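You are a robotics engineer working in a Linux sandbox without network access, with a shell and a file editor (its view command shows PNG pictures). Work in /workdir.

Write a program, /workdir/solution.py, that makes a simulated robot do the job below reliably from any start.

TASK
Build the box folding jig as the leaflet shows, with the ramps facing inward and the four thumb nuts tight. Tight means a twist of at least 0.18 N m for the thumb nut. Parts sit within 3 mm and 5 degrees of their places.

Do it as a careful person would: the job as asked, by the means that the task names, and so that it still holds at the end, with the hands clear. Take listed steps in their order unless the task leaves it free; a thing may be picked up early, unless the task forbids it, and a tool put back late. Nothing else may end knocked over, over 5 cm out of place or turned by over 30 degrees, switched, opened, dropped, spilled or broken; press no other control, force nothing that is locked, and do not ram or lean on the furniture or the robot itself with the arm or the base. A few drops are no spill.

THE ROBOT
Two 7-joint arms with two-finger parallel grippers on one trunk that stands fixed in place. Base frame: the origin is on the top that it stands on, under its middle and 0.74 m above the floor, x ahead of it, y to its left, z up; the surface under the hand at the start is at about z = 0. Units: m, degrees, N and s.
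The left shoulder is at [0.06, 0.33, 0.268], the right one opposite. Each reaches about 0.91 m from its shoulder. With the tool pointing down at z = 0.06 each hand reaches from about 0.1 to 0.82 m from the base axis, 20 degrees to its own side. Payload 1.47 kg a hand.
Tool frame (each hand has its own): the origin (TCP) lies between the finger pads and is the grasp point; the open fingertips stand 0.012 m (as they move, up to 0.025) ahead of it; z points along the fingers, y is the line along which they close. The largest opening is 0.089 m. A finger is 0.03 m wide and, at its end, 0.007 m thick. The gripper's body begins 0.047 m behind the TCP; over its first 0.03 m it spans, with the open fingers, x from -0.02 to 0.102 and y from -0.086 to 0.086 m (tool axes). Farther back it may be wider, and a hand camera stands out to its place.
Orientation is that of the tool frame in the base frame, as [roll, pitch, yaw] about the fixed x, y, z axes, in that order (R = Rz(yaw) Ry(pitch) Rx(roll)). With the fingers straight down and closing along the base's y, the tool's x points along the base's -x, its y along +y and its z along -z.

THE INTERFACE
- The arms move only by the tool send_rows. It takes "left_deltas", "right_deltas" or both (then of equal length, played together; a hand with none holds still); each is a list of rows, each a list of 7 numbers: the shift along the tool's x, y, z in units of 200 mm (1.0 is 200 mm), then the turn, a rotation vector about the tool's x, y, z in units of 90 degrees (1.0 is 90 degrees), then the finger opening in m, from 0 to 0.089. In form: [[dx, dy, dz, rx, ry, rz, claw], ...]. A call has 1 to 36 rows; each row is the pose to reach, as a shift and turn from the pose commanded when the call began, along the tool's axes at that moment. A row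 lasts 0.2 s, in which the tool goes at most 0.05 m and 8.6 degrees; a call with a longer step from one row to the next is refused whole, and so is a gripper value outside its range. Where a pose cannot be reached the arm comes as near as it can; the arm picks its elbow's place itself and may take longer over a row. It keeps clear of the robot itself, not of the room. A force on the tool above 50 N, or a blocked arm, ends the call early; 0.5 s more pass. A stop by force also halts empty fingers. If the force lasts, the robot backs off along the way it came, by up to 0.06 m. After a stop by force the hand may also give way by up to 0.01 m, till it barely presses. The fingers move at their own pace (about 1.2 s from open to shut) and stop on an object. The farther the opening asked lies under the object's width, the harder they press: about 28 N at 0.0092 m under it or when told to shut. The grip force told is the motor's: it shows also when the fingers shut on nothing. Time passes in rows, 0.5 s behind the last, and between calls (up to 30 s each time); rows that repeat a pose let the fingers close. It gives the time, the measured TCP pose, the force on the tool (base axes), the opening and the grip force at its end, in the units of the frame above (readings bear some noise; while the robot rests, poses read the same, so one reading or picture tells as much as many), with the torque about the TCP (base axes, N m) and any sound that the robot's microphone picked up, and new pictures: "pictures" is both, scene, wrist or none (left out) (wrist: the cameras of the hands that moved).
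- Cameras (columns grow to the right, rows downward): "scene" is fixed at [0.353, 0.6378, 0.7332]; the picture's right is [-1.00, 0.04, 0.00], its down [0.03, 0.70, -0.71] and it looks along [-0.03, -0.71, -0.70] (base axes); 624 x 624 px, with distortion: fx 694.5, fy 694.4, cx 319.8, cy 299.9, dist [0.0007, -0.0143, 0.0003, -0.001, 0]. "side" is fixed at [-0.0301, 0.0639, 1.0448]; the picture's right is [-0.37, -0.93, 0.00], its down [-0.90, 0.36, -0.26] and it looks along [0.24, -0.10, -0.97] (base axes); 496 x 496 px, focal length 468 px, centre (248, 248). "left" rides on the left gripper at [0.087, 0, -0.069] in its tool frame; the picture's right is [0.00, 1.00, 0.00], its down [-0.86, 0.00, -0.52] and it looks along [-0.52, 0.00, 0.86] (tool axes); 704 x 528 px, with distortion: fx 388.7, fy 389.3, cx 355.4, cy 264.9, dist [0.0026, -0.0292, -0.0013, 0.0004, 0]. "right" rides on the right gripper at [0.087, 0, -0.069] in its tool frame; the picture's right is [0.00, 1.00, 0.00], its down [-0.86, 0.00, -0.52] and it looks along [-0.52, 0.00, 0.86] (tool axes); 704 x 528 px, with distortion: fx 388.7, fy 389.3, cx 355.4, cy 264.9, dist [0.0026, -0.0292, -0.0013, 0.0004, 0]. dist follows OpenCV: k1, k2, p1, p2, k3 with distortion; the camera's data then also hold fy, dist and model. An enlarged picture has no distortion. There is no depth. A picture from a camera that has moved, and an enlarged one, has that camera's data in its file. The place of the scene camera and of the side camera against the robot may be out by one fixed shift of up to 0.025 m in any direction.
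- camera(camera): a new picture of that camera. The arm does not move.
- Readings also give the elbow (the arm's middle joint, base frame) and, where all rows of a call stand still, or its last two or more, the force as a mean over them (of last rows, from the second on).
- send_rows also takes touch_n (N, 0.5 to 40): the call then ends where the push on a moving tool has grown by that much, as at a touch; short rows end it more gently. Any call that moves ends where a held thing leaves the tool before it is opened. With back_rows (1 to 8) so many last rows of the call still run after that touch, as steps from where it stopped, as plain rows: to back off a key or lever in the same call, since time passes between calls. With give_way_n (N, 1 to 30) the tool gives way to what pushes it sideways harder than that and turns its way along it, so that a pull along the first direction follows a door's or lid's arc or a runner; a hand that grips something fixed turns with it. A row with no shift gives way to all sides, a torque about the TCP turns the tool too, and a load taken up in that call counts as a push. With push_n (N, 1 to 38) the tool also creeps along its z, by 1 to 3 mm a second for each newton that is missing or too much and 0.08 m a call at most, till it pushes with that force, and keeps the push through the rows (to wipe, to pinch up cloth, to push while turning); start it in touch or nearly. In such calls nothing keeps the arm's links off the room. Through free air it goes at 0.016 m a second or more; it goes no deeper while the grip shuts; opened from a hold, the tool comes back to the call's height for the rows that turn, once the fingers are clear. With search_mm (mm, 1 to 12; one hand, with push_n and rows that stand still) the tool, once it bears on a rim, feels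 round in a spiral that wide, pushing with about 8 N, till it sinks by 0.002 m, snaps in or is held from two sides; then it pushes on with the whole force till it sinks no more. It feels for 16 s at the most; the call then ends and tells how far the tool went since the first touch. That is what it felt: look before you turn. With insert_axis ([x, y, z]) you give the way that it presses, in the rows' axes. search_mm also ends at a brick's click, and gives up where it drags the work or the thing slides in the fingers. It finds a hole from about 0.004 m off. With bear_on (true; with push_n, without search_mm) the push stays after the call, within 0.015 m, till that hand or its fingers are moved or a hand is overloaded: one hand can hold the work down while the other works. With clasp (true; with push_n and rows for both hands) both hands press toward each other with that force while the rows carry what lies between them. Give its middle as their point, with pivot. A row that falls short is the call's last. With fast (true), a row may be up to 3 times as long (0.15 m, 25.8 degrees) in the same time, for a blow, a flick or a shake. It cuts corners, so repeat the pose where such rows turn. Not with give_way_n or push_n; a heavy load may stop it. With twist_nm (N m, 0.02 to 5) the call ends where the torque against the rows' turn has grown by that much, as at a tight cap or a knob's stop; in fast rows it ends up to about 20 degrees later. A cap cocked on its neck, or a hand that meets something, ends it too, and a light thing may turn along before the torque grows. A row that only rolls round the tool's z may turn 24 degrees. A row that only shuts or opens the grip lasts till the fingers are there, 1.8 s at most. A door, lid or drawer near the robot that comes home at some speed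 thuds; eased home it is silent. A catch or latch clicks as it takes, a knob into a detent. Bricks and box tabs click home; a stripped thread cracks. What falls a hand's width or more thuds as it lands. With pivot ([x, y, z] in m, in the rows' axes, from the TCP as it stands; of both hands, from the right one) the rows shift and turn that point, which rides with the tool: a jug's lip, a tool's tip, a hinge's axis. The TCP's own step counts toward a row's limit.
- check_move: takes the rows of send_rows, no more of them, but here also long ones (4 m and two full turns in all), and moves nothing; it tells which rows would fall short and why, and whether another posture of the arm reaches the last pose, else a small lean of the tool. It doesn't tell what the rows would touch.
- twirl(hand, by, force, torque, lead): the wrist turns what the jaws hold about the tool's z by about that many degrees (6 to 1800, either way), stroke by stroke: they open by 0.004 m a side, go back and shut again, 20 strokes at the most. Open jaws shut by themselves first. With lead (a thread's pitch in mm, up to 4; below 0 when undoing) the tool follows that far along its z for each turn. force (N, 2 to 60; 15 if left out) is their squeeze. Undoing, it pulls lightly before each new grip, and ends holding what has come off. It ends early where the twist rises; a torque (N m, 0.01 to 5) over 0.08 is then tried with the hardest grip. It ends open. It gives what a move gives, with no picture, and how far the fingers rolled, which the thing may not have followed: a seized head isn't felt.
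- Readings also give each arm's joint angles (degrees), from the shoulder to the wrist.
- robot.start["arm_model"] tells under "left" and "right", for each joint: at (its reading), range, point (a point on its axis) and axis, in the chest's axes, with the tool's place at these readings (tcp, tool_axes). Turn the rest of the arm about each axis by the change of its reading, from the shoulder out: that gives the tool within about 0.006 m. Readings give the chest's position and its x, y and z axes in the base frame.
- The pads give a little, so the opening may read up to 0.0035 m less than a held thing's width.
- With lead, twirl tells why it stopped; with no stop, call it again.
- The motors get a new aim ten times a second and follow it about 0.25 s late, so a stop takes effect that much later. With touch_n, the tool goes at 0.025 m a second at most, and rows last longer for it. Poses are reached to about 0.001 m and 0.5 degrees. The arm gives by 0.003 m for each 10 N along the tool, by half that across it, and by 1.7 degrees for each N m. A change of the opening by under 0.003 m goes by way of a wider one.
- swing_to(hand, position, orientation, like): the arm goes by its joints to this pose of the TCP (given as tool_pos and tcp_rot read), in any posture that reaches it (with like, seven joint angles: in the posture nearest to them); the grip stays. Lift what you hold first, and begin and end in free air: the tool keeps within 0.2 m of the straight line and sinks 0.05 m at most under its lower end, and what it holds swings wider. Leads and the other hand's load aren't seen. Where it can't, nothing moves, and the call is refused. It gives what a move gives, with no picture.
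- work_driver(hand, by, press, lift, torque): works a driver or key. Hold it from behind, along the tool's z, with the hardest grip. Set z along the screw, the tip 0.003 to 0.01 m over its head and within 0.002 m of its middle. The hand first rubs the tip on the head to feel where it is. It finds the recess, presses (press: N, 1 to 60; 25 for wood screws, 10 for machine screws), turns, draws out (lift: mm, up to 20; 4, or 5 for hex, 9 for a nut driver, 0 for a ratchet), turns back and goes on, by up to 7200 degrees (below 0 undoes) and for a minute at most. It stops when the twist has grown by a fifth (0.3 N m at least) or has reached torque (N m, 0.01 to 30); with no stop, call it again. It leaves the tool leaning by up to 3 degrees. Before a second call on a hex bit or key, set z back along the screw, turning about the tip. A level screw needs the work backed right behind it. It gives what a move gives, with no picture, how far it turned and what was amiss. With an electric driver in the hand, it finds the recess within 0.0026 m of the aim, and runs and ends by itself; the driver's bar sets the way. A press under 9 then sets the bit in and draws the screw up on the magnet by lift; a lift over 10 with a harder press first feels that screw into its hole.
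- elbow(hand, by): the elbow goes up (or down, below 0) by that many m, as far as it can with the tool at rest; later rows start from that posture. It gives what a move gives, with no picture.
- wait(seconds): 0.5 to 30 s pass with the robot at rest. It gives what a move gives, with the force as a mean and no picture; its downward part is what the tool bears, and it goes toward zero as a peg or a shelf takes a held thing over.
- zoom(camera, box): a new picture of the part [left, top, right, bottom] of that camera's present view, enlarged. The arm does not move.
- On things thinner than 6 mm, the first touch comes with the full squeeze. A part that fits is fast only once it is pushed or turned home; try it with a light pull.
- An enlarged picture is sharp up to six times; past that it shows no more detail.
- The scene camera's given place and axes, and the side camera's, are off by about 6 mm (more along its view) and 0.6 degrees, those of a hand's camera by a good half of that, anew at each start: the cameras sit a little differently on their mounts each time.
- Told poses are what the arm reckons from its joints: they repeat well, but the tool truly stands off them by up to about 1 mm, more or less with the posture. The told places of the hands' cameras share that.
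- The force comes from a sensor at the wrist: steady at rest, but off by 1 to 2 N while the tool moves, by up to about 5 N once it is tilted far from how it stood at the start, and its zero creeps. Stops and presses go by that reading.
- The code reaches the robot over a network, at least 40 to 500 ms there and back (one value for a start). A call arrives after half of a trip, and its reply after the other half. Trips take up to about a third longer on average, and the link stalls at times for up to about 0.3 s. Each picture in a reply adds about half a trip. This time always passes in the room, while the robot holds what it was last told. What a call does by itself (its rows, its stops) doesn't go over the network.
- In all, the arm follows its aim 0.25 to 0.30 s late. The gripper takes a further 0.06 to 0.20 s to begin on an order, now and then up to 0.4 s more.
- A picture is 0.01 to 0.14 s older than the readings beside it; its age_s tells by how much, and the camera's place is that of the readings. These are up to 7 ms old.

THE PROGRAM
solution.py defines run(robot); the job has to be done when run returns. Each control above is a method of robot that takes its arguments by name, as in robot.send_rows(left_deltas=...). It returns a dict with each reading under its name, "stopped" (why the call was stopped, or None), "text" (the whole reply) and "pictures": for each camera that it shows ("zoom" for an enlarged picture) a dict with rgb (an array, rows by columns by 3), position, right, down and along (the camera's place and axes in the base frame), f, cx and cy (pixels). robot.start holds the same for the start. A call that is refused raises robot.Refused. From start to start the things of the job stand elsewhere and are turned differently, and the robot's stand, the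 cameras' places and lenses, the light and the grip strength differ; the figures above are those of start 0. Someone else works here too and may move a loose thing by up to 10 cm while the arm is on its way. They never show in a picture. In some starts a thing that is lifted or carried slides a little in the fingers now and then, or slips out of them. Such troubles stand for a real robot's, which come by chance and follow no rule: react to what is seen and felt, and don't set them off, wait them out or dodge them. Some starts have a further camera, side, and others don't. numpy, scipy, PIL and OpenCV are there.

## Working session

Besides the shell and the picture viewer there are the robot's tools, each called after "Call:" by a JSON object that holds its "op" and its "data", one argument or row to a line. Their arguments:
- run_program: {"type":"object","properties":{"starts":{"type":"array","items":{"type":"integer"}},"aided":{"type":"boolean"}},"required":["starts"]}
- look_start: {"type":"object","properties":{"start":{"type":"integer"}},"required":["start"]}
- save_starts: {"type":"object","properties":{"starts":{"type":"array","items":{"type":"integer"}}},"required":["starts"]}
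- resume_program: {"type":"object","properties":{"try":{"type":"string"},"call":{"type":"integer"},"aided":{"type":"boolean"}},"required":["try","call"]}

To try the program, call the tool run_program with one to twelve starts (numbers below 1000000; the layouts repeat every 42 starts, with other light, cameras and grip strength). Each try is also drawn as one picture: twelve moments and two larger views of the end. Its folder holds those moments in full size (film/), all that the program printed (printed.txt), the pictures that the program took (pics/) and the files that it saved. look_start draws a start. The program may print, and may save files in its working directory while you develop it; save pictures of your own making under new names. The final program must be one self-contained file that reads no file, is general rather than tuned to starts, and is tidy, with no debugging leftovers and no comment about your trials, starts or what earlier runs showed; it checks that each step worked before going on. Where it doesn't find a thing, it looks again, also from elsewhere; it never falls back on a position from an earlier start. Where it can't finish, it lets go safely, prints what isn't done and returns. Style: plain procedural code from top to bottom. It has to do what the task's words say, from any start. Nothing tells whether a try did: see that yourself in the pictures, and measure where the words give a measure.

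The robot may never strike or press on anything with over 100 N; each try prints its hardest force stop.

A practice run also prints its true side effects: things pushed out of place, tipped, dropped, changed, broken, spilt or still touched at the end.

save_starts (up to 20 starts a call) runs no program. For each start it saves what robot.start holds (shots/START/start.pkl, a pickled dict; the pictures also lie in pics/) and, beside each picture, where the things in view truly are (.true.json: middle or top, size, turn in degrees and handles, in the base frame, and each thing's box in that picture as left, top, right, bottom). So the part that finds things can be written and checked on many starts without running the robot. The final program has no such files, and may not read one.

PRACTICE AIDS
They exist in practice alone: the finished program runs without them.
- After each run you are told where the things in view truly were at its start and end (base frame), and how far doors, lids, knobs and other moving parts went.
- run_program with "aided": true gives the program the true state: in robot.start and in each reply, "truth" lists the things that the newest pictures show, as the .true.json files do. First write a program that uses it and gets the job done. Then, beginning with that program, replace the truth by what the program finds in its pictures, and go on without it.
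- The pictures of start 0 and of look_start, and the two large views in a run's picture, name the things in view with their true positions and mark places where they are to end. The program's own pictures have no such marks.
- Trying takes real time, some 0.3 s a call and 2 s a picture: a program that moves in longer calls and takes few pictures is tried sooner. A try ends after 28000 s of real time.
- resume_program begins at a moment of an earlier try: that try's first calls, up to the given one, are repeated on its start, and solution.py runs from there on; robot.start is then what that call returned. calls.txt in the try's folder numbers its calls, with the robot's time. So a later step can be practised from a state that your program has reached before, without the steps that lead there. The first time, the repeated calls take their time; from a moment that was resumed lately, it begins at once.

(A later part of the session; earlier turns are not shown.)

```bash
cd /workdir && grep -n "LEAST_GAPS" -n src/*.py && cat src/2_motion.py
```

```text
src/1_shapes.py:263:LEAST_GAPS = (4, 4, 1, -4, 4)
src/2_motion.py:151:        costs[good] = np.where((gaps > LEAST_GAPS).all(1), cost, np.inf)


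# ---------------------------------------------------------------- the arms and their room

def read_arm(start, hand):
    model = start["arm_model"][hand]
    chest = 1000 * np.array(start["chest position"])
    tool = frame(1000 * np.array(model["tcp"]) + chest)
    tool[:3, :3] = Rotation.from_matrix(np.array(model["tool_axes"]).T).as_matrix()
    axes = unit(np.array(model["axis"], float))
    limits = np.array(model["range"], float)
    return SimpleNamespace(at=np.array(model["at"]), low=limits[:, 0] + 3, high=limits[:, 1] - 3,
                           points=1000 * np.array(model["point"]) + chest, axes=axes, tool=tool,
                           side=np.sign(axes[0, 2]), skews=np.array([np.cross(np.eye(3), axis) for axis in axes]))


def arm_at(arm, postures):
    """Tool poses, joint points and joint axes for a batch of postures."""
    angles = np.radians(np.atleast_2d(postures) - arm.at)[..., None, None]
    turns = np.eye(3) + np.sin(angles) * arm.skews + (1 - np.cos(angles)) * (arm.skews @ arm.skews)
    links = np.tile(np.eye(4), (len(angles), 7, 1, 1))
    links[..., :3, :3] = turns
    links[..., :3, 3] = arm.points - np.einsum("njab,jb->nja", turns, arm.points)
    for joint in range(1, 7):
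        links[:, joint] = links[:, joint - 1] @ links[:, joint]
    points = np.einsum("njab,jb->nja", links[..., :3, :3], arm.points) + links[..., :3, 3]
    return links[:, 6] @ arm.tool, points, np.einsum("njab,jb->nja", links[..., :3, :3], arm.axes)


def solve_arm(arm, targets, seeds, rounds=14, free_wrist=0):
    """Postures near the seeds that put the tool at the targets, and which of them do."""
    targets, postures = np.array(targets), np.array(seeds, float)
    for turn in range(rounds):
        tools, points, axes = arm_at(arm, postures)
        twist = Rotation.from_matrix(targets[:, :3, :3] @ tools[:, :3, :3].transpose(0, 2, 1))
        error = np.c_[targets[:, :3, 3] - tools[:, :3, 3], 250 * twist.as_rotvec()]
        levers = np.concatenate([np.cross(axes, tools[:, None, :3, 3] - points), 250 * axes], axis=2)
        damping = (25 + 0.02 * (error ** 2).sum(1))[:, None, None] * np.eye(6)
        for _ in range(2):
            pull = np.linalg.solve(levers.transpose(0, 2, 1) @ levers + damping, error[..., None])
            step = np.degrees(levers @ pull)[..., 0]
            levers[((postures <= arm.low) & (step < 0)) | ((postures >= arm.high) & (step > 0))] = 0
        postures += step * np.minimum(1, 25 / (np.abs(step).max(1, keepdims=True) + 1e-9))
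        if turn < free_wrist:
            rest = np.degrees((twist.as_rotvec() * axes[:, 6]).sum(1))
            postures[:, 6] = (postures[:, 6] + 0.6 * rest + 180) % 360 - 180
        postures = np.clip(postures, arm.low, arm.high)
    return postures, np.linalg.norm(error, axis=1) < 1


def arm_balls(arm, postures):
    """Centres and radii of balls that cover the arm from its foot to its hand, without the fingers."""
    tools, points, axes = arm_at(arm, postures)
    links = ((1, np.array((0, 0, -1)), COLUMN_BALLS), (1, arm.side * axes[:, 2], UPPER_ARM_BALLS),
             (3, 0, ELBOW_BALLS), (5, -arm.side * axes[:, 4], FOREARM_BALLS + WRIST_BALLS))
    centres = [points[:, joint] + along * direction + aside * arm.side * axes[:, joint]
               for joint, direction, balls in links for along, aside, _ in balls]
    radii = [radius for _, _, balls in links for _, _, radius in balls]
    return np.hstack([np.stack(centres, axis=1), spread(tools, HAND_BALLS[:, :3])]), np.r_[radii, HAND_BALLS[:, 3]]


def gap_to(solids, points, radii=0.0):
    """Least distance from the solids for each batch of points or balls, counted up to 40 mm."""
    radii = np.broadcast_to(radii, points.shape[1:2])
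    low, high = points.min(1) - radii.max() - 40, points.max(1) + radii.max() + 40
    gaps = np.full(len(points), 40.0)
    for corners, planes in solids:
        near = ((low < corners.max(0)) & (high > corners.min(0))).all(1)
        if near.any():
            distance = (points[near] @ planes[:, :3].T + planes[:, 3]).max(2) - radii
            gaps[near] = np.minimum(gaps[near], distance.min(1))
    return gaps


def spread(poses, points):
    poses = np.asarray(poses)
    return np.einsum("nab,kb->nka", poses[:, :3, :3], points) + poses[:, None, :3, 3]


def pose_of(job, part):
    if part.hand:
        return tool_pose(job, part.hand) @ part.pose
    return part.pose if part.seat is None else job.base @ part.pose


def obstacles(job, without=None):
    solids = TRUNK + placed(ROOM, frame(job.corner)) + job.leaflet + job.boards
    if job.base is not None:
        solids = solids + placed(SHAPES["base"].solids, job.base)
    for part in job.parts:
        if part is not without:
            solids = solids + placed(SHAPES[part.kind].solids, pose_of(job, part))
    return solids


def held_by(job, hand):
    return next((part for part in job.parts if part.hand == hand), None)


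def ball_gap(first, first_radii, second, second_radii):
    distance = np.linalg.norm(first[:, :, None] - second[:, None], axis=3)
    return (distance - first_radii[:, None] - second_radii).min((1, 2))


def arm_gaps(job, hand, postures, solids, other_posture):
    """Room between the arm (without its fingers) and the solids, the table, itself and the other arm."""
    centres, radii = arm_balls(job.arms[hand], postures)
    gaps = [gap_to(solids, centres[:, ELBOW:], radii[ELBOW:]), (centres[:, ELBOW:, 2] - radii[ELBOW:]).min(1),
            gap_to(COLUMNS, centres[:, WRIST:], radii[WRIST:]) - COLUMN_MARGIN,
            ball_gap(centres[:, WRIST:], radii[WRIST:], centres[:, :ELBOW - 1], radii[:ELBOW - 1]) - OWN_MARGIN]
    if other_posture is not None:
        other, _ = arm_balls(job.arms[OTHER[hand]], other_posture)
        gaps.append(ball_gap(centres, radii, other, radii) - OWN_MARGIN)
    return np.array(gaps)


def strain(arm, postures):
    """How awkward postures are: near the joints' limits, twisted, stretched out or bent backward."""
    room = np.minimum(postures - arm.low, arm.high - postures)
    return ((np.clip(1 - room / 18, 0, 1) ** 2).sum(1) * 2 + np.abs(postures[:, [2, 4]]).sum(1) / 70
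            + np.clip((55 - postures[:, 3]) / 12, 0, None) + np.clip((-60 - postures[:, 1]) / 15, 0, None)
            + 4 * (postures[:, 5] < 10))


# Postures from which the search for a reach begins: plain, then with the elbow or the wrist turned either way.
STYLES = np.array([(45, -10, -50, 135, -10, 55, 0), (95, 45, -105, 160, 65, 50, 0),
                   (0, 20, 0, 165, 140, 10, 0), (90, -35, -75, 160, 135, -50, 0)], float)
STYLES = np.vstack([(0, -10, 0, 125, 0, 60, 0), STYLES, STYLES * (-1, 1, -1, 1, -1, 1, 1)])


def reach_options(job, hand, entries, ends, solids, other_posture=PARK_POSTURE):
    """For each pair of poses: cost and entry posture of the best way to go straight between them."""
    arm, count = job.arms[hand], len(entries)
    if not count:
        return np.zeros(0), np.zeros((0, 7))
    entries, ends = np.array(entries), np.array(ends)
    offset = entries[:, :3, 3] - 200 * entries[:, :3, 2] - arm.points[0]
    bearing = np.degrees(np.arctan2(offset[:, 1], offset[:, 0])) * arm.side
    seeds = np.tile(STYLES, (count, 1, 1))
    seeds[..., 0] += bearing[:, None]
    first, good = solve_arm(arm, entries.repeat(len(STYLES), 0), seeds.reshape(-1, 7), 28, 12)
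    last, arrives = solve_arm(arm, ends.repeat(len(STYLES), 0), first, 9)
    good &= arrives & (np.abs(last - first).max(1) < 50)
    costs = np.full(len(good), np.inf)
    if good.any():
        gaps = np.minimum(arm_gaps(job, hand, first[good], solids, other_posture),
                          arm_gaps(job, hand, last[good], solids, other_posture)).T
        cost = (np.maximum(strain(arm, first[good]), strain(arm, last[good]))
                + np.abs(first[good] - posture_of(job, hand)).max(1) / 150
                + 4 * np.clip(1 - gaps.min(1) / 30, 0, 1) ** 2 + 17 * (gaps.min(1) < 4))
        costs[good] = np.where((gaps > LEAST_GAPS).all(1), cost, np.inf)
    for refused_hand, posture in job.refused:
        if refused_hand == hand:
            wrists = spread([arm_at(arm, posture)[0][0], *entries], [(0, 0, 0), (0, 0, -200)])
            costs += 5 * (np.abs(wrists[1:] - wrists[0]).max((1, 2)) < 25).repeat(len(STYLES))
            costs += 25 * (np.abs(first - posture).max(1) < 12)
    best = costs.reshape(count, -1).argmin(1) + np.arange(count) * len(STYLES)
    return costs[best], first[best]


# ---------------------------------------------------------------- moving

def call(job, name, **arguments):
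    job.calls += 1
    if job.calls == MOST_CALLS:
        raise GiveUp("too many attempts were needed")
    reply = getattr(job.robot, name)(**arguments)
    if "left_tool_pos" in reply:
        job.reading = reply
    return reply


def tool_pose(job, hand):
    pose = frame(1000 * np.array(job.reading[hand + "_tool_pos"]))
    pose[:3, :3] = Rotation.from_euler("xyz", job.reading[hand + "_tcp_rot"], degrees=True).as_matrix()
    return pose


def posture_of(job, hand):
    return np.array(job.reading[hand + "_joint angles"], float)


def opening_of(job, hand):
    return 1000 * job.reading[hand + "_width"]


def send(job, hand, steps, **options):
    """Plays shifts and turns from the present aim and keeps track of the new aim."""
    rows = [[*(np.asarray(step) / [200, 200, 200, 90, 90, 90]).tolist(), float(job.claw[hand]) / 1000]
            for step in steps]
    reply = call(job, "send_rows", **{hand + "_deltas": rows}, **options)
    job.aim[hand] = job.aim[hand] @ frame(steps[-1][:3], steps[-1][3:])
    shift, turn = apart(job.aim[hand], tool_pose(job, hand))
    arrived = not reply["stopped"] and shift < 3 and turn < 2
    if not arrived or "push_n" in options:
        job.aim[hand] = tool_pose(job, hand)
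    return arrived


def glide(job, hand, target, stride=25.0, **options):
    """Moves the tool straight to a pose and tells whether it got there."""
    whole = difference(job.aim[hand], target)
    count = np.ceil(max(np.linalg.norm(whole[:3]) / stride, np.linalg.norm(whole[3:]) / 7))
    count = int(np.clip(count, 1, 35))
    return send(job, hand, [whole * min(1, (k + 1) / count) for k in range(count + 1)], **options)


def set_claw(job, hand, opening):
    if job.claw[hand] != min(opening, WIDE_OPEN):
        job.claw[hand] = min(opening, WIDE_OPEN)
        send(job, hand, np.zeros((2, 6)))


def between(start, end):
    count = int(np.abs(end - start).max() / 3) + 2
    return np.linspace(start, end, count)


def swing_gaps(job, hand, postures, solids):
    """The least of each of the arm's gaps over some postures, and the same for its fingers and its load."""
    points = finger_points(opening_of(job, hand))[::3]
    load = held_by(job, hand)
    if load:
        points = np.vstack([points, apply(load.pose, SHAPES[load.kind].edges[::4, :3])])
    points = spread(arm_at(job.arms[hand], postures)[0], points)
    return np.r_[gap_to(solids, points).min(), points[..., 2].min(),
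                 arm_gaps(job, hand, postures, solids, posture_of(job, OTHER[hand])).min(1)]


def route(job, hand, goal, margin=18, steepest=-0.25):
    """The plainest chain of postures that leads clear of everything to the goal, or None."""
    arm, start = job.arms[hand], posture_of(job, hand)
    solids, ends = obstacles(job, held_by(job, hand)), np.array([start, goal])
    margins = np.minimum(margin, swing_gaps(job, hand, ends, solids) - 2)
    tools = arm_at(arm, ends)[0]
    firsts, lasts = [[]], [[]]
    for shift in ((0, 0, 60), (0, 0, 140), (-70, 0, 100), (70, 0, 100), (70, 0, 20), (0, 0, 230)):
        postures, reached = solve_arm(arm, frame(shift) @ tools, ends)
        for detours, posture, good in zip((firsts, lasts), postures, reached & (tools[:, 2, 3] + shift[2] < 430)):
            detours += [[posture]] * int(good)
    middles = [[]] + [[np.r_[bearing, PARK_POSTURE[1:6], (start[6] + goal[6]) / 2]]
                      for bearing in ((start[0] + goal[0]) / 2, start[0], goal[0], 0)]
    chains = [np.array([start, *first, *middle, *last, goal])
              for first, middle, last in product(firsts, middles, lasts)]
    passable = {}
    for chain in sorted(chains, key=lambda chain: (np.abs(np.diff(chain[:, :6], axis=0)).max(1) + 10).sum()):
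        for a, b in zip(chain, chain[1:]):
            if (*a, *b) not in passable:
                downward = arm_at(arm, between(a, b))[0][:, 2, 2].max() < max(steepest, tools[:, 2, 2].max() + 0.1)
                passable[(*a, *b)] = downward and (swing_gaps(job, hand, between(a, b), solids) >= margins).all()
            if not passable[(*a, *b)]:
                break
        else:
            return list(chain)
    return None


def legs(job, hand, start, end, depth=0):
    """Cuts a swing into pieces in which the tool stays near the straight line and a load tips little."""
    tools = arm_at(job.arms[hand], np.linspace(start, end, 9))[0]
    path, tips = tools[:, :3, 3], held_by(job, hand) and (tools[:, 2, :3] @ tools[0, 2, :3]).min() < 0.88
    bow = np.linalg.norm(path - np.linspace(path[0], path[-1], 9), axis=1).max()
    sag = min(path[0, 2], path[-1, 2]) - path[:, 2].min()
    if depth >= 3 or (bow < 90 and sag < 25 and np.abs(end - start)[:6].max() < 100 and not tips):
        return [end]
    middle = (start + end) / 2
    return legs(job, hand, start, middle, depth + 1) + legs(job, hand, middle, end, depth + 1)


def swing(job, hand, posture, pose=None, halvings=3):
    """Swings an arm to a posture; with a load, a swing that is refused is tried in shorter ones."""
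    pose = arm_at(job.arms[hand], posture)[0][0] if pose is None else pose
    try:
        reply = call(job, "swing_to", hand=hand, position=(pose[:3, 3] / 1000).tolist(), like=posture.tolist(),
                     orientation=Rotation.from_matrix(pose[:3, :3]).as_euler("xyz", degrees=True).tolist())
    except job.robot.Refused:
        return bool(halvings and held_by(job, hand)
                    and swing(job, hand, (posture_of(job, hand) + posture) / 2, None, halvings - 1)
                    and swing(job, hand, posture, pose, halvings - 1))
    arrived = not reply["stopped"] and apart(pose, tool_pose(job, hand))[0] < 4
    job.aim[hand] = pose if arrived else tool_pose(job, hand)
    return arrived and not has_slipped(job, hand)


def has_slipped(job, hand):
    part = held_by(job, hand)
    return part is not None and opening_of(job, hand) < 9


def travel(job, hand, goal, pose=None, clear_other=True):
    """Takes the arm through free air to a posture; the other arm makes way if it has to."""
    other = OTHER[hand]
    mine, radii = arm_balls(job.arms[hand], between(posture_of(job, hand), goal))
    theirs, _ = arm_balls(job.arms[other], posture_of(job, other))
    crowded = clear_other and ball_gap(mine, radii, theirs, radii).min() < 90
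    chain = None if crowded else route(job, hand, goal)
    if not chain and clear_other:
        park(job, other)
        chain = route(job, hand, goal)
    chain = chain or route(job, hand, goal, 10, 0.4)
    if chain:
        stops = [stop for a, b in zip(chain, chain[1:]) for stop in legs(job, hand, a, b)]
        if all(swing(job, hand, stop) for stop in stops[:-1]) and swing(job, hand, goal, pose):
            return True
    if not has_slipped(job, hand):
        job.refused.append((hand, goal))
    return False


def park(job, hand):
    now = posture_of(job, hand)
    goal = np.r_[PARK_POSTURE[:6], np.clip(now[6], -150, 150)]
    return np.abs(now - goal).max() < 12 or travel(job, hand, goal, clear_other=False)


def go_and_face(job, hands, point, distance, leans=(8, 20), bearings=range(0, 360, 30)):
    """Points a hand's camera at a point from above and returns that hand, or None."""
    sight = frame(CAMERA_IN_TOOL, (0, -CAMERA_LEAN, 0)) @ frame((0, 0, distance))
    poses = [frame(point, (0, 0, bearing)) @ POINT_DOWN @ frame(turn=(0, -lean, 0)) @ inverse(sight)
             for lean in leans for bearing in bearings]
    choices = []
    for hand in hands:
        costs, postures = reach_options(job, hand, poses, poses, obstacles(job, held_by(job, hand)))
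        costs += np.repeat(np.arange(len(leans)), len(bearings))
        choices += [(cost, hand, posture, pose) for cost, posture, pose in zip(costs, postures, poses) if cost < 20]
    for _, hand, posture, pose in sorted(choices, key=lambda choice: choice[0])[:3]:
        if travel(job, hand, posture, pose):
            return hand
    return None
```

```bash
cd /workdir && cat src/6_job.py
```

```text
# ---------------------------------------------------------------- looking around

SURVEY = (("left", (500, -30)), ("left", (220, -30)), ("left", (260, 380)), ("left", (500, 330)),
          ("right", (500, -300)), ("right", (260, -280)), ("right", (480, -600)), ("right", (170, -580)))


def look_at(job, hands, point, distance, **angles):
    """A list with one view of a point of the table, or with none if no hand gets there."""
    hand = go_and_face(job, hands, (point[0], point[1], 0), distance, **angles)
    if hand and not held_by(job, hand):
        set_claw(job, hand, WIDE_OPEN)
    return [take_view(job, hand)] if hand else []


def look_from_two_sides(job, point, distance, turn=0):
    hands = [hand for hand in HANDS if held_by(job, hand)] or HANDS
    views = look_at(job, hands, point, distance, bearings=range(turn, turn + 360, 45))
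    if views:
        facing = int(yaw_of(tool_pose(job, views[0].hand)))
        views += look_at(job, hands, point, distance, leans=(25, 12), bearings=range(facing + 90, facing + 271, 30))
    return views


def look_everywhere(job, lean):
    return [view for hand, point in SURVEY for view in look_at(job, [hand], point, 470, leans=(lean, lean + 12))]


def calibration_views(job, hand):
    """Views of the base with the wrist turned three ways."""
    poses = [frame((*job.base[:2, 3], 190), (0, 0, yaw)) @ POINT_DOWN for yaw in range(0, 360, 30)]
    costs, postures = reach_options(job, hand, poses, poses, obstacles(job))
    views = []
    for wrist in np.array([120, 0, -120]) * (1 if posture_of(job, hand)[6] > 0 else -1):
        best = np.argmin(costs + np.abs(postures[:, 6] - wrist) / 10)
        if costs[best] < 20 and travel(job, hand, postures[best], poses[best]):
            views.append(take_view(job, hand))
        else:
            views += look_at(job, [hand], job.base[:2, 3], 350, leans=(20, 35), bearings=range(wrist, wrist + 120, 20))
    return views


def calibrate(job, views):
    """Finds how the cameras sit on their mounts: so that all views show the base in one place."""
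    studs, sightings = np.array([(101 * sx, 81 * sy, DECK) for sx, sy in CORNERS]), []
    for view in views:
        fits = [fit(job, [view], "base", frame((6 * sx, 6 * sy, 0)) @ job.base, (20, 20, 10, 0.5, 0.5, 5),
                    reaches=(14, 10, 8, 6, 4, 3, 2, 2))
                for sx, sy in ((0, 0), *CORNERS) if in_sight(job, view, job.base[:3, 3])]
        pose, support = max(fits, key=lambda result: result[1], default=(None, 0))
        if support > 0.5:
            sightings.append((view, apply(inverse(camera_of(job, view)) @ pose, studs)))

    def adopt(values):
        job.base = frame((*values[:2], 0), (0, 0, values[2]))
        job.mounts = {hand: frame(*mount) for hand, mount in zip(HANDS, values[3:].reshape(2, 2, 3))}
        misses = [(apply(camera_of(job, view), seen) - apply(job.base, studs)) * (330 / seen[:, 2].mean()) ** 2
                  for view, seen in sightings]
        return np.r_[np.ravel(misses), values[3:] / np.tile((3, 3, 5, 0.3, 0.3, 0.3), 2)]

    adopt(least_squares(adopt, np.r_[job.base[:2, 3], yaw_of(job.base), np.zeros(12)], loss="soft_l1", f_scale=2).x)


def survey(job):
    """Finds the base, the leaflet, the walls, the boards and the parts, and how the cameras sit.
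    Till the room has been seen, the hands keep high and away from the table's rim."""
    job.corner, job.leaflet = [680, 610, 0], [block((200, 900), (-1200, 1200), (0, 280))]
    for hand in HANDS:
        glide(job, hand, raised(job.aim[hand], max(0, 340 - job.aim[hand][2, 3])), 45)
    views = []
    for lean in (8, 22, -8):
        views += look_everywhere(job, lean)
        bases = views and sweep(job, views, "base", range(0, 180, 4))
        leaflets = views and sweep(job, views, "leaflet", range(-45, 46, 3))
        if bases and leaflets:
            break
    if not bases:
        raise GiveUp("the jig's base was not found")
    job.base = bases[0]
    job.leaflet = [body for pose in leaflets for body in placed(SHAPES["leaflet"].solids, pose)]
    find_walls(job, views)
    views += calibration_views(job, "right") + calibration_views(job, "left")
    calibrate(job, views)
    job.leaflet = [body for pose in leaflets
                   for body in placed(SHAPES["leaflet"].solids, fit(job, views, "leaflet", pose, LEVEL)[0])]
    job.boards = [body for pose in sweep(job, views, "board", range(0, 180, 3), 2)
                  for body in placed(SHAPES["board"].solids, pose)]
    for kind in ("short fence", "clamp", "long fence", "nut"):
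        find_parts(job, views, kind)


def loose_parts(job, kinds):
    return [part for part in job.parts if part.kind in kinds and part.seat is None and not part.hand]


def count_of(job, kind):
    return sum(part.kind == kind for part in job.parts)


def search(job, kind, rounds):
    """Looks for a missing part: where one was last seen, on the jig, then all over the table."""
    known, job.just_lost = count_of(job, kind), False
    for turn, lean in ((0, 8), (20, 22), (10, -8))[:rounds]:
        for point, distance in ((job.last_seen, 380), (job.base[:3, 3], 440), (None, None)):
            views = look_from_two_sides(job, point, distance, turn) if distance else look_everywhere(job, lean)
            find_parts(job, views, kind)
            if count_of(job, kind) > known:
                return True
    return False


def follow_base(job, views):
    """Corrects the base's pose by the first of these views that shows it there; False if none does.
    Each view is off by the play of its arm, so the others are shifted to agree with that one."""
    screens = TRUNK + [body for part in job.parts for body in placed(SHAPES[part.kind].solids, pose_of(job, part))]
    guess, found = frame((*job.base[:2, 3], 0), (0, 0, yaw_of(job.base))), False
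    for view in views:
        pose, support = fit(job, [view], "base", guess, (2, 2, 0.4, 0.02, 0.02, 0.5), screens, (7, 5, 4, 3, 2, 2))
        if support > 0.4:
            job.base, found = job.base if found else pose, True
            shift = job.base @ inverse(pose)
            view.told, view.fingers = shift @ view.told, placed(view.fingers, shift)
    return found


def find_base_again(job):
    views = look_from_two_sides(job, job.base[:3, 3], 440)
    if views and not follow_base(job, views):
        job.base = (sweep(job, views, "base", yaw_of(job.base) + np.arange(-88, 89, 4)) + [job.base])[0]


def look_again(job, hand, part):
    """Checks from close by that a loose part lies where it was seen, and refines its pose."""
    view, before = take_view(job, hand), part.pose
    guesses = [before] + lying_poses(job, part.kind, middle_of(part.kind, before))
    pose, quality = locate(job, [view], part, guesses, 20)
    if quality < 0.42:
        forget(job, part)
        find_parts(job, [view], part.kind)
        return False
    if np.linalg.norm(middle_of(part.kind, pose) - middle_of(part.kind, before)) > 4:
        part.views = []
    part.views = [view] + part.views[:2]
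    if len(part.views) > 1:
        pose, _ = locate(job, part.views, part, [pose, before], 2)
    part.pose = levelled(job, part.kind, pose)
    return True


def turned_round(kind, poses):
    """A fence looks much the same with its ramp on the other side, and a nut upside down."""
    turn = frame((0, 0, 14), (0, 180, 0)) if kind == "nut" else spin(180)
    return poses + [pose @ turn for pose in poses if kind != "clamp"]


def check_hold(job, part):
    """Measures how a part sits in the fingers and returns the view, or None if it is gone."""
    hand, tool = part.hand, tool_pose(job, part.hand)
    if has_slipped(job, hand):
        forget(job, part)
        withdraw(job, hand, distance=max(0, 150 - tool[2, 3]))
        set_claw(job, hand, part.width)
        return None
    view, pads = take_view(job, hand), tool @ frame((0, 0, 15))
    guesses = [pads @ frame((0, 0, slide), (0, tip, 0)) @ inverse(pads) @ tool @ part.pose
               for tip in sorted(range(-45, 46, 5), key=abs) for slide in (0, -4, 4, 9)]
    pose, part.quality = locate(job, [view], part, turned_round(part.kind, guesses), 12, (3, 0.7, 3, 1, 5, 1.5), tool)
    if part.quality > 0.3:
        part.pose = inverse(tool) @ pose
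    return view


def clamp_under(job, nut):
    return next((part for part in job.parts if part.kind == "clamp" and part.seat == nut.seat), None)


def check_skew(job, clamp, views):
    """Measures by what angle a clamp is turned about its stud; one that lies square enough gets 0."""
    square = pose_of(job, clamp)
    guesses = [square @ spin(angle) for angle in sorted(range(-90, 91, 3), key=abs)]
    pose, quality = locate(job, views, clamp, guesses, 0, (0.7, 0.7, 0.4, 0.2, 0.2, 6))
    skew = difference(square, pose)[5]
    clamp.skew = skew if abs(skew) > 2.7 and quality > 0.4 and clamp.skews < 8 else 0
    clamp.skews += bool(clamp.skew)


def check_seat(job, part, views):
    """Whether a part sits in its place; if it does not, it counts as loose again."""
    seat = job.base @ part.pose
    guesses = [raised(seat, height) for height in (0, -8, -4, 4, 8, 12)]
    guesses = guesses if part.kind == "nut" else turned_round(part.kind, guesses)
    pose, part.quality = locate(job, views, part, guesses, 2, (1, 1, 2, 1.5, 1.5, 2))
    if part.quality > 0.3 and sits_in(job, part.kind, pose, part.seat):
        part.tight = part.tight and pose[2, 3] < seat[2, 3] + THREAD_LENGTH / 2
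        if part.tight and clamp_under(job, part):
            check_skew(job, clamp_under(job, part), views)
        return True
    part.pose, part.seat, part.tight, part.views = pose, None, False, views
    if part.quality < 0.45:
        forget(job, part)
    return False


def inspect(job, kinds):
    """Looks at the jig from two sides and tells whether the parts of these kinds sit in their places."""
    views = look_from_two_sides(job, job.base[:3, 3], 340)
    if not follow_base(job, views):
        find_base_again(job)
    return all([check_seat(job, part, views) for part in job.parts
                if views and part.kind in kinds and part.seat is not None])


# ---------------------------------------------------------------- handling parts

HOVER = {"long fence": 24, "short fence": 24, "clamp": 42, "nut": 18}


def go_to(job, way):
    """Brings a hand to the start of a way, with empty fingers open as wide as the way needs."""
    hand = way.hand
    if not held_by(job, hand):
        set_claw(job, hand, way.opening)
    shift, turn = apart(tool_pose(job, hand), way.entry)
    if shift < 30 and turn < 20 and np.abs(posture_of(job, hand) - way.posture).max() < 35:
        return glide(job, hand, way.entry)
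    return travel(job, hand, way.posture, way.entry)


def withdraw(job, hand, direction=(0, 0, 1), distance=LIFT):
    return glide(job, hand, frame(np.multiply(direction, distance)) @ job.aim[hand], 20)


def take_hold(job, way):
    """Goes in by touch from the start of a way, closes the fingers and tells whether they hold the part."""
    set_claw(job, way.hand, way.opening)
    if not glide(job, way.hand, way.tool, 5, touch_n=6) and not job.reading["stopped"]:
        job.refused.append((way.hand, way.posture))
    if apart(tool_pose(job, way.hand), way.tool)[0] < 3:
        set_claw(job, way.hand, 0)
        if abs(opening_of(job, way.hand) - way.grip.width) < 6:
            return True
        set_claw(job, way.hand, way.opening)
    job.missed.append(way.tool)
    return False


def pick_up(job, part, way, targets):
    for _ in range(3):
        if not go_to(job, way) or not look_again(job, way.hand, part):
            return
        looked, way = way, best_pick(job, part, targets)
        if way is None:
            return
        if way.hand == looked.hand and apart(way.entry, looked.entry)[0] < 20:
            break
    if not go_to(job, way):
        return
    if take_hold(job, way):
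        part.hand, part.pose, part.width = way.hand, inverse(way.grip.pose), way.grip.width
    withdraw(job, way.hand, way.up)
    if not part.hand:
        look_again(job, way.hand, part)


def release(job, part, direction=(0, 0, 1)):
    hand = part.hand
    part.pose, part.hand, part.views = pose_of(job, part), None, []
    set_claw(job, hand, max(part.width, opening_of(job, hand)) + 7)
    withdraw(job, hand, direction)


def sink_onto(job, hand, goal):
    """Lowers a held part by touch; if it stops early, it feels around for the hole."""
    lag = (job.aim[hand] - tool_pose(job, hand))[:2, 3]
    glide(job, hand, frame((*0.7 * lag, -1.5)) @ goal, 3, touch_n=4)
    if tool_pose(job, hand)[2, 3] - goal[2, 3] > 3 and not has_slipped(job, hand):
        send(job, hand, np.zeros((2, 6)), push_n=8, search_mm=3, insert_axis=(-job.aim[hand][2, :3]).tolist())


def fit_in_place(job, part, way, seat):
    """Carries a part over its pins or its stud, lines it up by sight, lowers it and lets go."""
    hand, place = way.hand, inverse(job.base) @ way.pose
    if not go_to(job, way):
        return
    for _ in range(3):
        for height in (HOVER[part.kind], None):
            view = check_hold(job, part)
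            if view is None:
                return
            if not follow_base(job, [view]) and height:
                find_base_again(job)
                return
            goal = job.base @ place @ inverse(part.pose)
            if np.greater(apart(goal, way.tool), (6, 8)).any():
                glide(job, hand, way.entry)
                return
            if height:
                glide(job, hand, raised(goal, height), 12)
        sink_onto(job, hand, goal)
        if not check_hold(job, part):
            return
        offset = middle_of(part.kind, pose_of(job, part)) - middle_of(part.kind, job.base @ place)
        if offset[2] < 3.5 and np.linalg.norm(offset[:2]) < 7:
            release(job, part)
            part.pose, part.seat = place, seat
            views = [take_view(job, hand)]
            follow_base(job, views)
            check_seat(job, part, views)
            return
        withdraw(job, hand, distance=way.entry[2, 3] - job.aim[hand][2, 3])
    job.missed.append(way.tool)
    put_aside(job, part)


def put_aside(job, part, rolls=(0, 180, 90, -90), may_tip=True):
    """Lays a held part down at a free place, where either hand can take it afresh.
    If the hand cannot lean far enough to lay it flat, it is set down a little tipped."""
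    for tip, roll, overhang in product((0, 15, -15, 30, -30) if may_tip else (0,), rolls, (0, 5)):
        places = [raised(place, overhang) for place in free_places(job, part, roll)]
        for way in ways(job, part.hand, part, places, [present_grip(part, tip)], (10,))[:3]:
            if go_to(job, way) or has_slipped(job, way.hand):
                if check_hold(job, part):
                    goal = raised(way.pose @ present_grip(part, tip).pose, -2 - overhang)
                    if np.less(apart(goal, way.tool), (20, 15)).all():
                        glide(job, way.hand, goal, 4, touch_n=5)
                        release(job, part, way.up)
                return True
    return False


def meetings(job, part):
    """Pairs of ways, the best first, by which both hands can hold a part in the air."""
    giver, taker, solids = part.hand, OTHER[part.hand], obstacles(job, part)
    held, pairs = present_grip(part), []
    for extra, grip in second_grips(part.kind, held)[:3]:
        level = Rotation.align_vectors([(0, 0, -1)], [held.pose[:3, 2] + grip.pose[:3, 2]])[0].as_rotvec(degrees=True)
        poses = np.array([frame((x, y, z), (0, 0, yaw)) @ frame(turn=level) @ frame(-SHAPES[part.kind].middle)
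                          for x, y, z, yaw in product((280, 370), (-60, 60), (170, 260), range(0, 360, 30))])
        gives, takes = poses @ held.pose, poses @ grip.pose
        entries = takes @ frame((0, 0, -LIFT))
        give_costs, give_postures = reach_options(job, giver, gives, gives @ frame((0, 0, -LIFT)), solids, None)
        take_costs, take_postures = reach_options(job, taker, entries, takes, solids, None)
        first, radii = arm_balls(job.arms[giver], give_postures)
        second, _ = arm_balls(job.arms[taker], solve_arm(job.arms[taker], takes, take_postures)[0])
        room = np.minimum(ball_gap(first[:, :HAND], radii[:HAND], second, radii),
                          ball_gap(second[:, :HAND], radii[:HAND], first, radii))
        for k, cost in enumerate(extra + give_costs + take_costs + np.clip(120 - room, 0, None) / 15):
            if cost < 30 and room[k] > 40:
                pairs.append((cost, SimpleNamespace(hand=giver, entry=gives[k], posture=give_postures[k]),
                              SimpleNamespace(hand=taker, entry=entries[k], posture=take_postures[k], grip=grip,
                                              opening=grip.width + 20)))
    return sorted(pairs, key=lambda pair: pair[0])


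def hand_over(job, part):
    """Passes a part that lay on its side or its top to the other hand, which takes it upright."""
    for _, give, take in meetings(job, part)[:3]:
        met = go_to(job, give) and travel(job, take.hand, take.posture, take.entry, clear_other=False)
        if not met and not has_slipped(job, give.hand):
            continue
        if not check_hold(job, part):
            return True
        take.tool = min((pose @ take.grip.pose for pose in turned_round(part.kind, [pose_of(job, part)])),
                        key=lambda tool: apart(tool, take.entry)[1])
        entry = take.tool @ frame((0, 0, -LIFT))
        if np.less(apart(entry, take.entry), (25, 15)).all() and glide(job, take.hand, entry):
            if take_hold(job, take):
                pose = inverse(tool_pose(job, take.hand)) @ pose_of(job, part)
                release(job, part, -give.entry[:3, 2])
                part.hand, part.pose, part.width = take.hand, pose, take.grip.width
                park(job, give.hand)
                return True
            glide(job, take.hand, entry)
        park(job, take.hand)
        break
    return False


def deliver(job, part, kind):
    """Takes a held part to a seat, or one step nearer to that."""
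    if not check_hold(job, part):
        return
    targets = seat_poses(job, kind) if part.kind == kind and part.quality > 0.3 else []
    options = ways(job, part.hand, part, targets, [present_grip(part)], (7,))
    if options:
        fit_in_place(job, part, options[0], free_seats(job, kind)[options[0].index])
    elif not (put_aside(job, part, (0,), part.kind == "nut") or hand_over(job, part) or put_aside(job, part)):
        raise GiveUp(f"a {part.kind} could not be set down")


def drag_out(job, part):
    """Slides a part that no hand can grip to where one can, with shut fingertips pressed on its top."""
    for way, shift in islice(drags(job, part), 3):
        if go_to(job, way):
            if (glide(job, way.hand, raised(way.tool, 4), 5, touch_n=6)
                    and not glide(job, way.hand, raised(way.tool, -7), 2, touch_n=4)):
                glide(job, way.hand, raised(job.aim[way.hand], -2))
                glide(job, way.hand, frame(shift) @ job.aim[way.hand], 4, touch_n=14)
            withdraw(job, way.hand, way.up)
            return


def fetch(job, kind):
    """Picks up a part of a kind, or else a part that lies in the way of one."""
    parts, targets, plans = loose_parts(job, [kind]), seat_poses(job, kind), []
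    if not parts or (job.just_lost and count_of(job, kind) < PARTS[kind]):
        if not search(job, kind, 1 if parts else 3) and not parts:
            raise GiveUp(f"a {kind} was not found")
        return
    for part in sorted(parts, key=lambda part: part.misses - part.quality - 2 * (part.pose[2, 3] > 25)):
        way = best_pick(job, part, targets) if part.misses < 5 else None
        if way:
            plans.append((way.cost + 10 * part.misses, part, way, targets))
            if way.cost < 15:
                break
    if not plans:
        for other in loose_parts(job, set(PARTS) - {kind}):
            distance = min(apart(other.pose, part.pose)[0] for part in parts)
            way = best_pick(job, other, []) if distance < 150 and other.misses < 3 else None
            if way:
                plans.append((distance, other, way, []))
    if not plans:
        job.blocked += 1
        if job.blocked > 6:
            raise GiveUp(f"no hand can get hold of a {kind}")
        if job.blocked > 1:
            drag_out(job, parts[job.blocked % len(parts)])
        for part in parts:
            forget(job, part)
        return
    _, part, way, targets = min(plans, key=lambda plan: plan[0])
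    pick_up(job, part, way, targets)
    part.misses += not part.hand


def turning_ways(job, nut):
    """The ways, cheapest first, to stand over a nut, each with the longest stroke that keeps the hand clear.
    Close to its arm's column the hand may have to lean away a little. A wrist that is near the end of
    its turn goes half a turn back by itself, so it needs room on all sides."""
    solids, yaws, found = obstacles(job, nut), np.arange(0, 360, 15), []
    seat = (job.base @ SEATS["nut"][nut.seat])[:3, 3]
    uprights = np.array([frame((0, 0, 22), (0, 0, yaw_of(job.base) + yaw)) @ POINT_DOWN for yaw in yaws])
    for (hand, arm), lean in product(job.arms.items(), (0, 2.5)):
        tools = frame(seat, lean * unit(np.cross((0, 0, 1), seat - arm.points[0]))) @ uprights
        costs, postures = reach_options(job, hand, raised(tools, LIFT), tools, solids)
        for k in np.flatnonzero(costs < 60):
            low = solve_arm(arm, tools[k:k + 1], postures[k:k + 1])[0]
            gaps = arm_gaps(job, hand, low + np.outer(yaws - 180, np.eye(7)[6]), solids, PARK_POSTURE)
            stroke = int(np.abs(yaws - 180)[gaps.min(0) < 4].min(initial=735) - 15)
            wrist = postures[k, 6] * arm.axes[6] @ arm.tool[:3, 2]
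            if stroke >= (30 if wrist < 90 else 180):
                distance = apart(tool_pose(job, hand), tools[k])[0]
                cost = costs[k] + 300 / stroke + abs(wrist) / 60 + distance / 100 + 4 * lean
                found.append(SimpleNamespace(hand=hand, tool=tools[k], entry=raised(tools[k], LIFT),
                                             posture=postures[k], opening=42, stroke=stroke, cost=cost))
    return by_cost(found)


def square_up(job, clamp):
    """Turns a clamp that lies askew back about its stud: shut fingers push the arm that stands out."""
    square, side, height = pose_of(job, clamp), np.sign(clamp.skew), 3 + fingertip_lead(0)
    beside = frame((26.2, -30, height)) if side > 0 else frame((-30, 26.2, height), (0, 0, 90))
    pushes = [SimpleNamespace(pose=beside @ spin(yaw) @ POINT_DOWN, width=0, cost=0) for yaw in (0, 180)]
    angles = np.linspace(clamp.skew + 9 * side, 0, 4)
    askew = square @ spin(angles[0])
    for way in by_cost(way for hand in HANDS for way in ways(job, hand, clamp, [askew], pushes, (0,))):
        if go_to(job, way):
            for angle in angles:
                if not glide(job, way.hand, square @ spin(angle) @ way.grip.pose, 4, touch_n=6):
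                    break
            glide(job, way.hand, square @ spin(5 * side) @ inverse(square) @ job.aim[way.hand])
            withdraw(job, way.hand)
            return


def turn_nut(job, nut, way, place, angle):
    """Turns a nut by up to an angle, in strokes that keep the hand clear. Below 0 it is undone."""
    hand, stroke = way.hand, min(way.stroke, abs(angle) // 3)
    manner = (dict(by=stroke, lead=THREAD_PITCH, torque=NUT_TORQUE) if angle > 0
              else dict(by=-stroke, force=40, torque=2.5 * NUT_TORQUE))
    for _ in range(abs(angle) // stroke):
        centred = min((job.base @ place @ spin(yaw) for yaw in (0, 180)),
                      key=lambda tool: apart(tool, job.aim[hand])[1])
        if not glide(job, hand, centred, 5, touch_n=8):
            break
        nut.tight = "torque asked for" in (call(job, "twirl", hand=hand, **manner)["stopped"] or "")
        job.aim[hand] = tool_pose(job, hand)
        if nut.tight:
            nut.pose = raised(SEATS["nut"][nut.seat], -THREAD_LENGTH)
            break
    withdraw(job, hand)


def tighten(job, nut):
    """Runs a nut down its stud till the twist is reached. A clamp that lies askew is freed and put right first."""
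    options, clamp = turning_ways(job, nut), clamp_under(job, nut)
    if not options or job.tightenings >= 14:
        raise GiveUp("a thumb nut could not be tightened")
    way, place = options[0], inverse(job.base) @ options[0].tool
    if not go_to(job, way):
        return
    views = [take_view(job, way.hand)]
    if not follow_base(job, views):
        find_base_again(job)
        return
    check_skew(job, clamp, views)
    if clamp.skew:
        if nut.tight:
            turn_nut(job, nut, way, place, -90)
        square_up(job, clamp)
    elif not nut.tight:
        job.tightenings += 1
        turn_nut(job, nut, way, place, 3600)
        views = [take_view(job, way.hand)]
        follow_base(job, views)
        check_seat(job, nut, views)


# ---------------------------------------------------------------- the job

def slack_nuts(job, kind):
    """In the step of the nuts: those on their studs that are not tight, or that hold a clamp askew."""
    nuts = [part for part in job.parts if part.kind == kind == "nut" and part.seat is not None]
    return [nut for nut in nuts if not nut.tight or clamp_under(job, nut).skew]


def complete(job, kind):
    """Does one step of the leaflet: whatever comes next, till a look shows all parts of a kind in place."""
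    job.refused, job.missed, job.blocked = [], [], 0
    for _ in range(20 + 15 * PARTS[kind]):
        held, slack = [part for part in job.parts if part.hand], slack_nuts(job, kind)
        if held:
            deliver(job, held[0], kind)
        elif slack:
            tighten(job, slack[0])
        elif free_seats(job, kind):
            fetch(job, kind)
        elif inspect(job, [kind]) and not slack_nuts(job, kind):
            return
    raise GiveUp("too many attempts were needed")


def leave(job):
    """Sets down whatever is still held and takes both hands away from the work."""
    for hand in HANDS:
        part = held_by(job, hand)
        if part and not put_aside(job, part):
            park(job, hand)
            glide(job, hand, raised(job.aim[hand], 25 - job.aim[hand][2, 3]), 10, touch_n=4)
            release(job, part)
        park(job, hand)


def begin(robot):
    job = SimpleNamespace(robot=robot, reading=robot.start, calls=0, base=None, parts=[], corner=None, leaflet=[],
                          boards=[], refused=[], missed=[], blocked=0, tightenings=0, last_seen=(320, 0),
                          just_lost=False)
    job.arms = {hand: read_arm(robot.start, hand) for hand in HANDS}
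    job.aim = {hand: tool_pose(job, hand) for hand in HANDS}
    job.claw = {hand: WIDE_OPEN for hand in HANDS}
    job.mounts = {hand: np.eye(4) for hand in HANDS}
    job.casts = {hand: [] for hand in HANDS}
    return job


def run(robot):
    job = begin(robot)
    try:
        survey(job)
        for kind in PARTS:
            complete(job, kind)
        if not inspect(job, PARTS):
            raise GiveUp("the last look showed a part out of place")
        print("The jig is built and its four thumb nuts are tight.")
    except (GiveUp, robot.Refused) as reason:
        missing = [f"{len(free_seats(job, kind))} x {kind}" for kind in PARTS if free_seats(job, kind)]
        print(f"Not finished: {reason}. Not in place: {', '.join(missing) or 'nothing'}. "
              f"Tight thumb nuts: {sum(part.tight for part in job.parts)} of 4.")
    leave(job)
```

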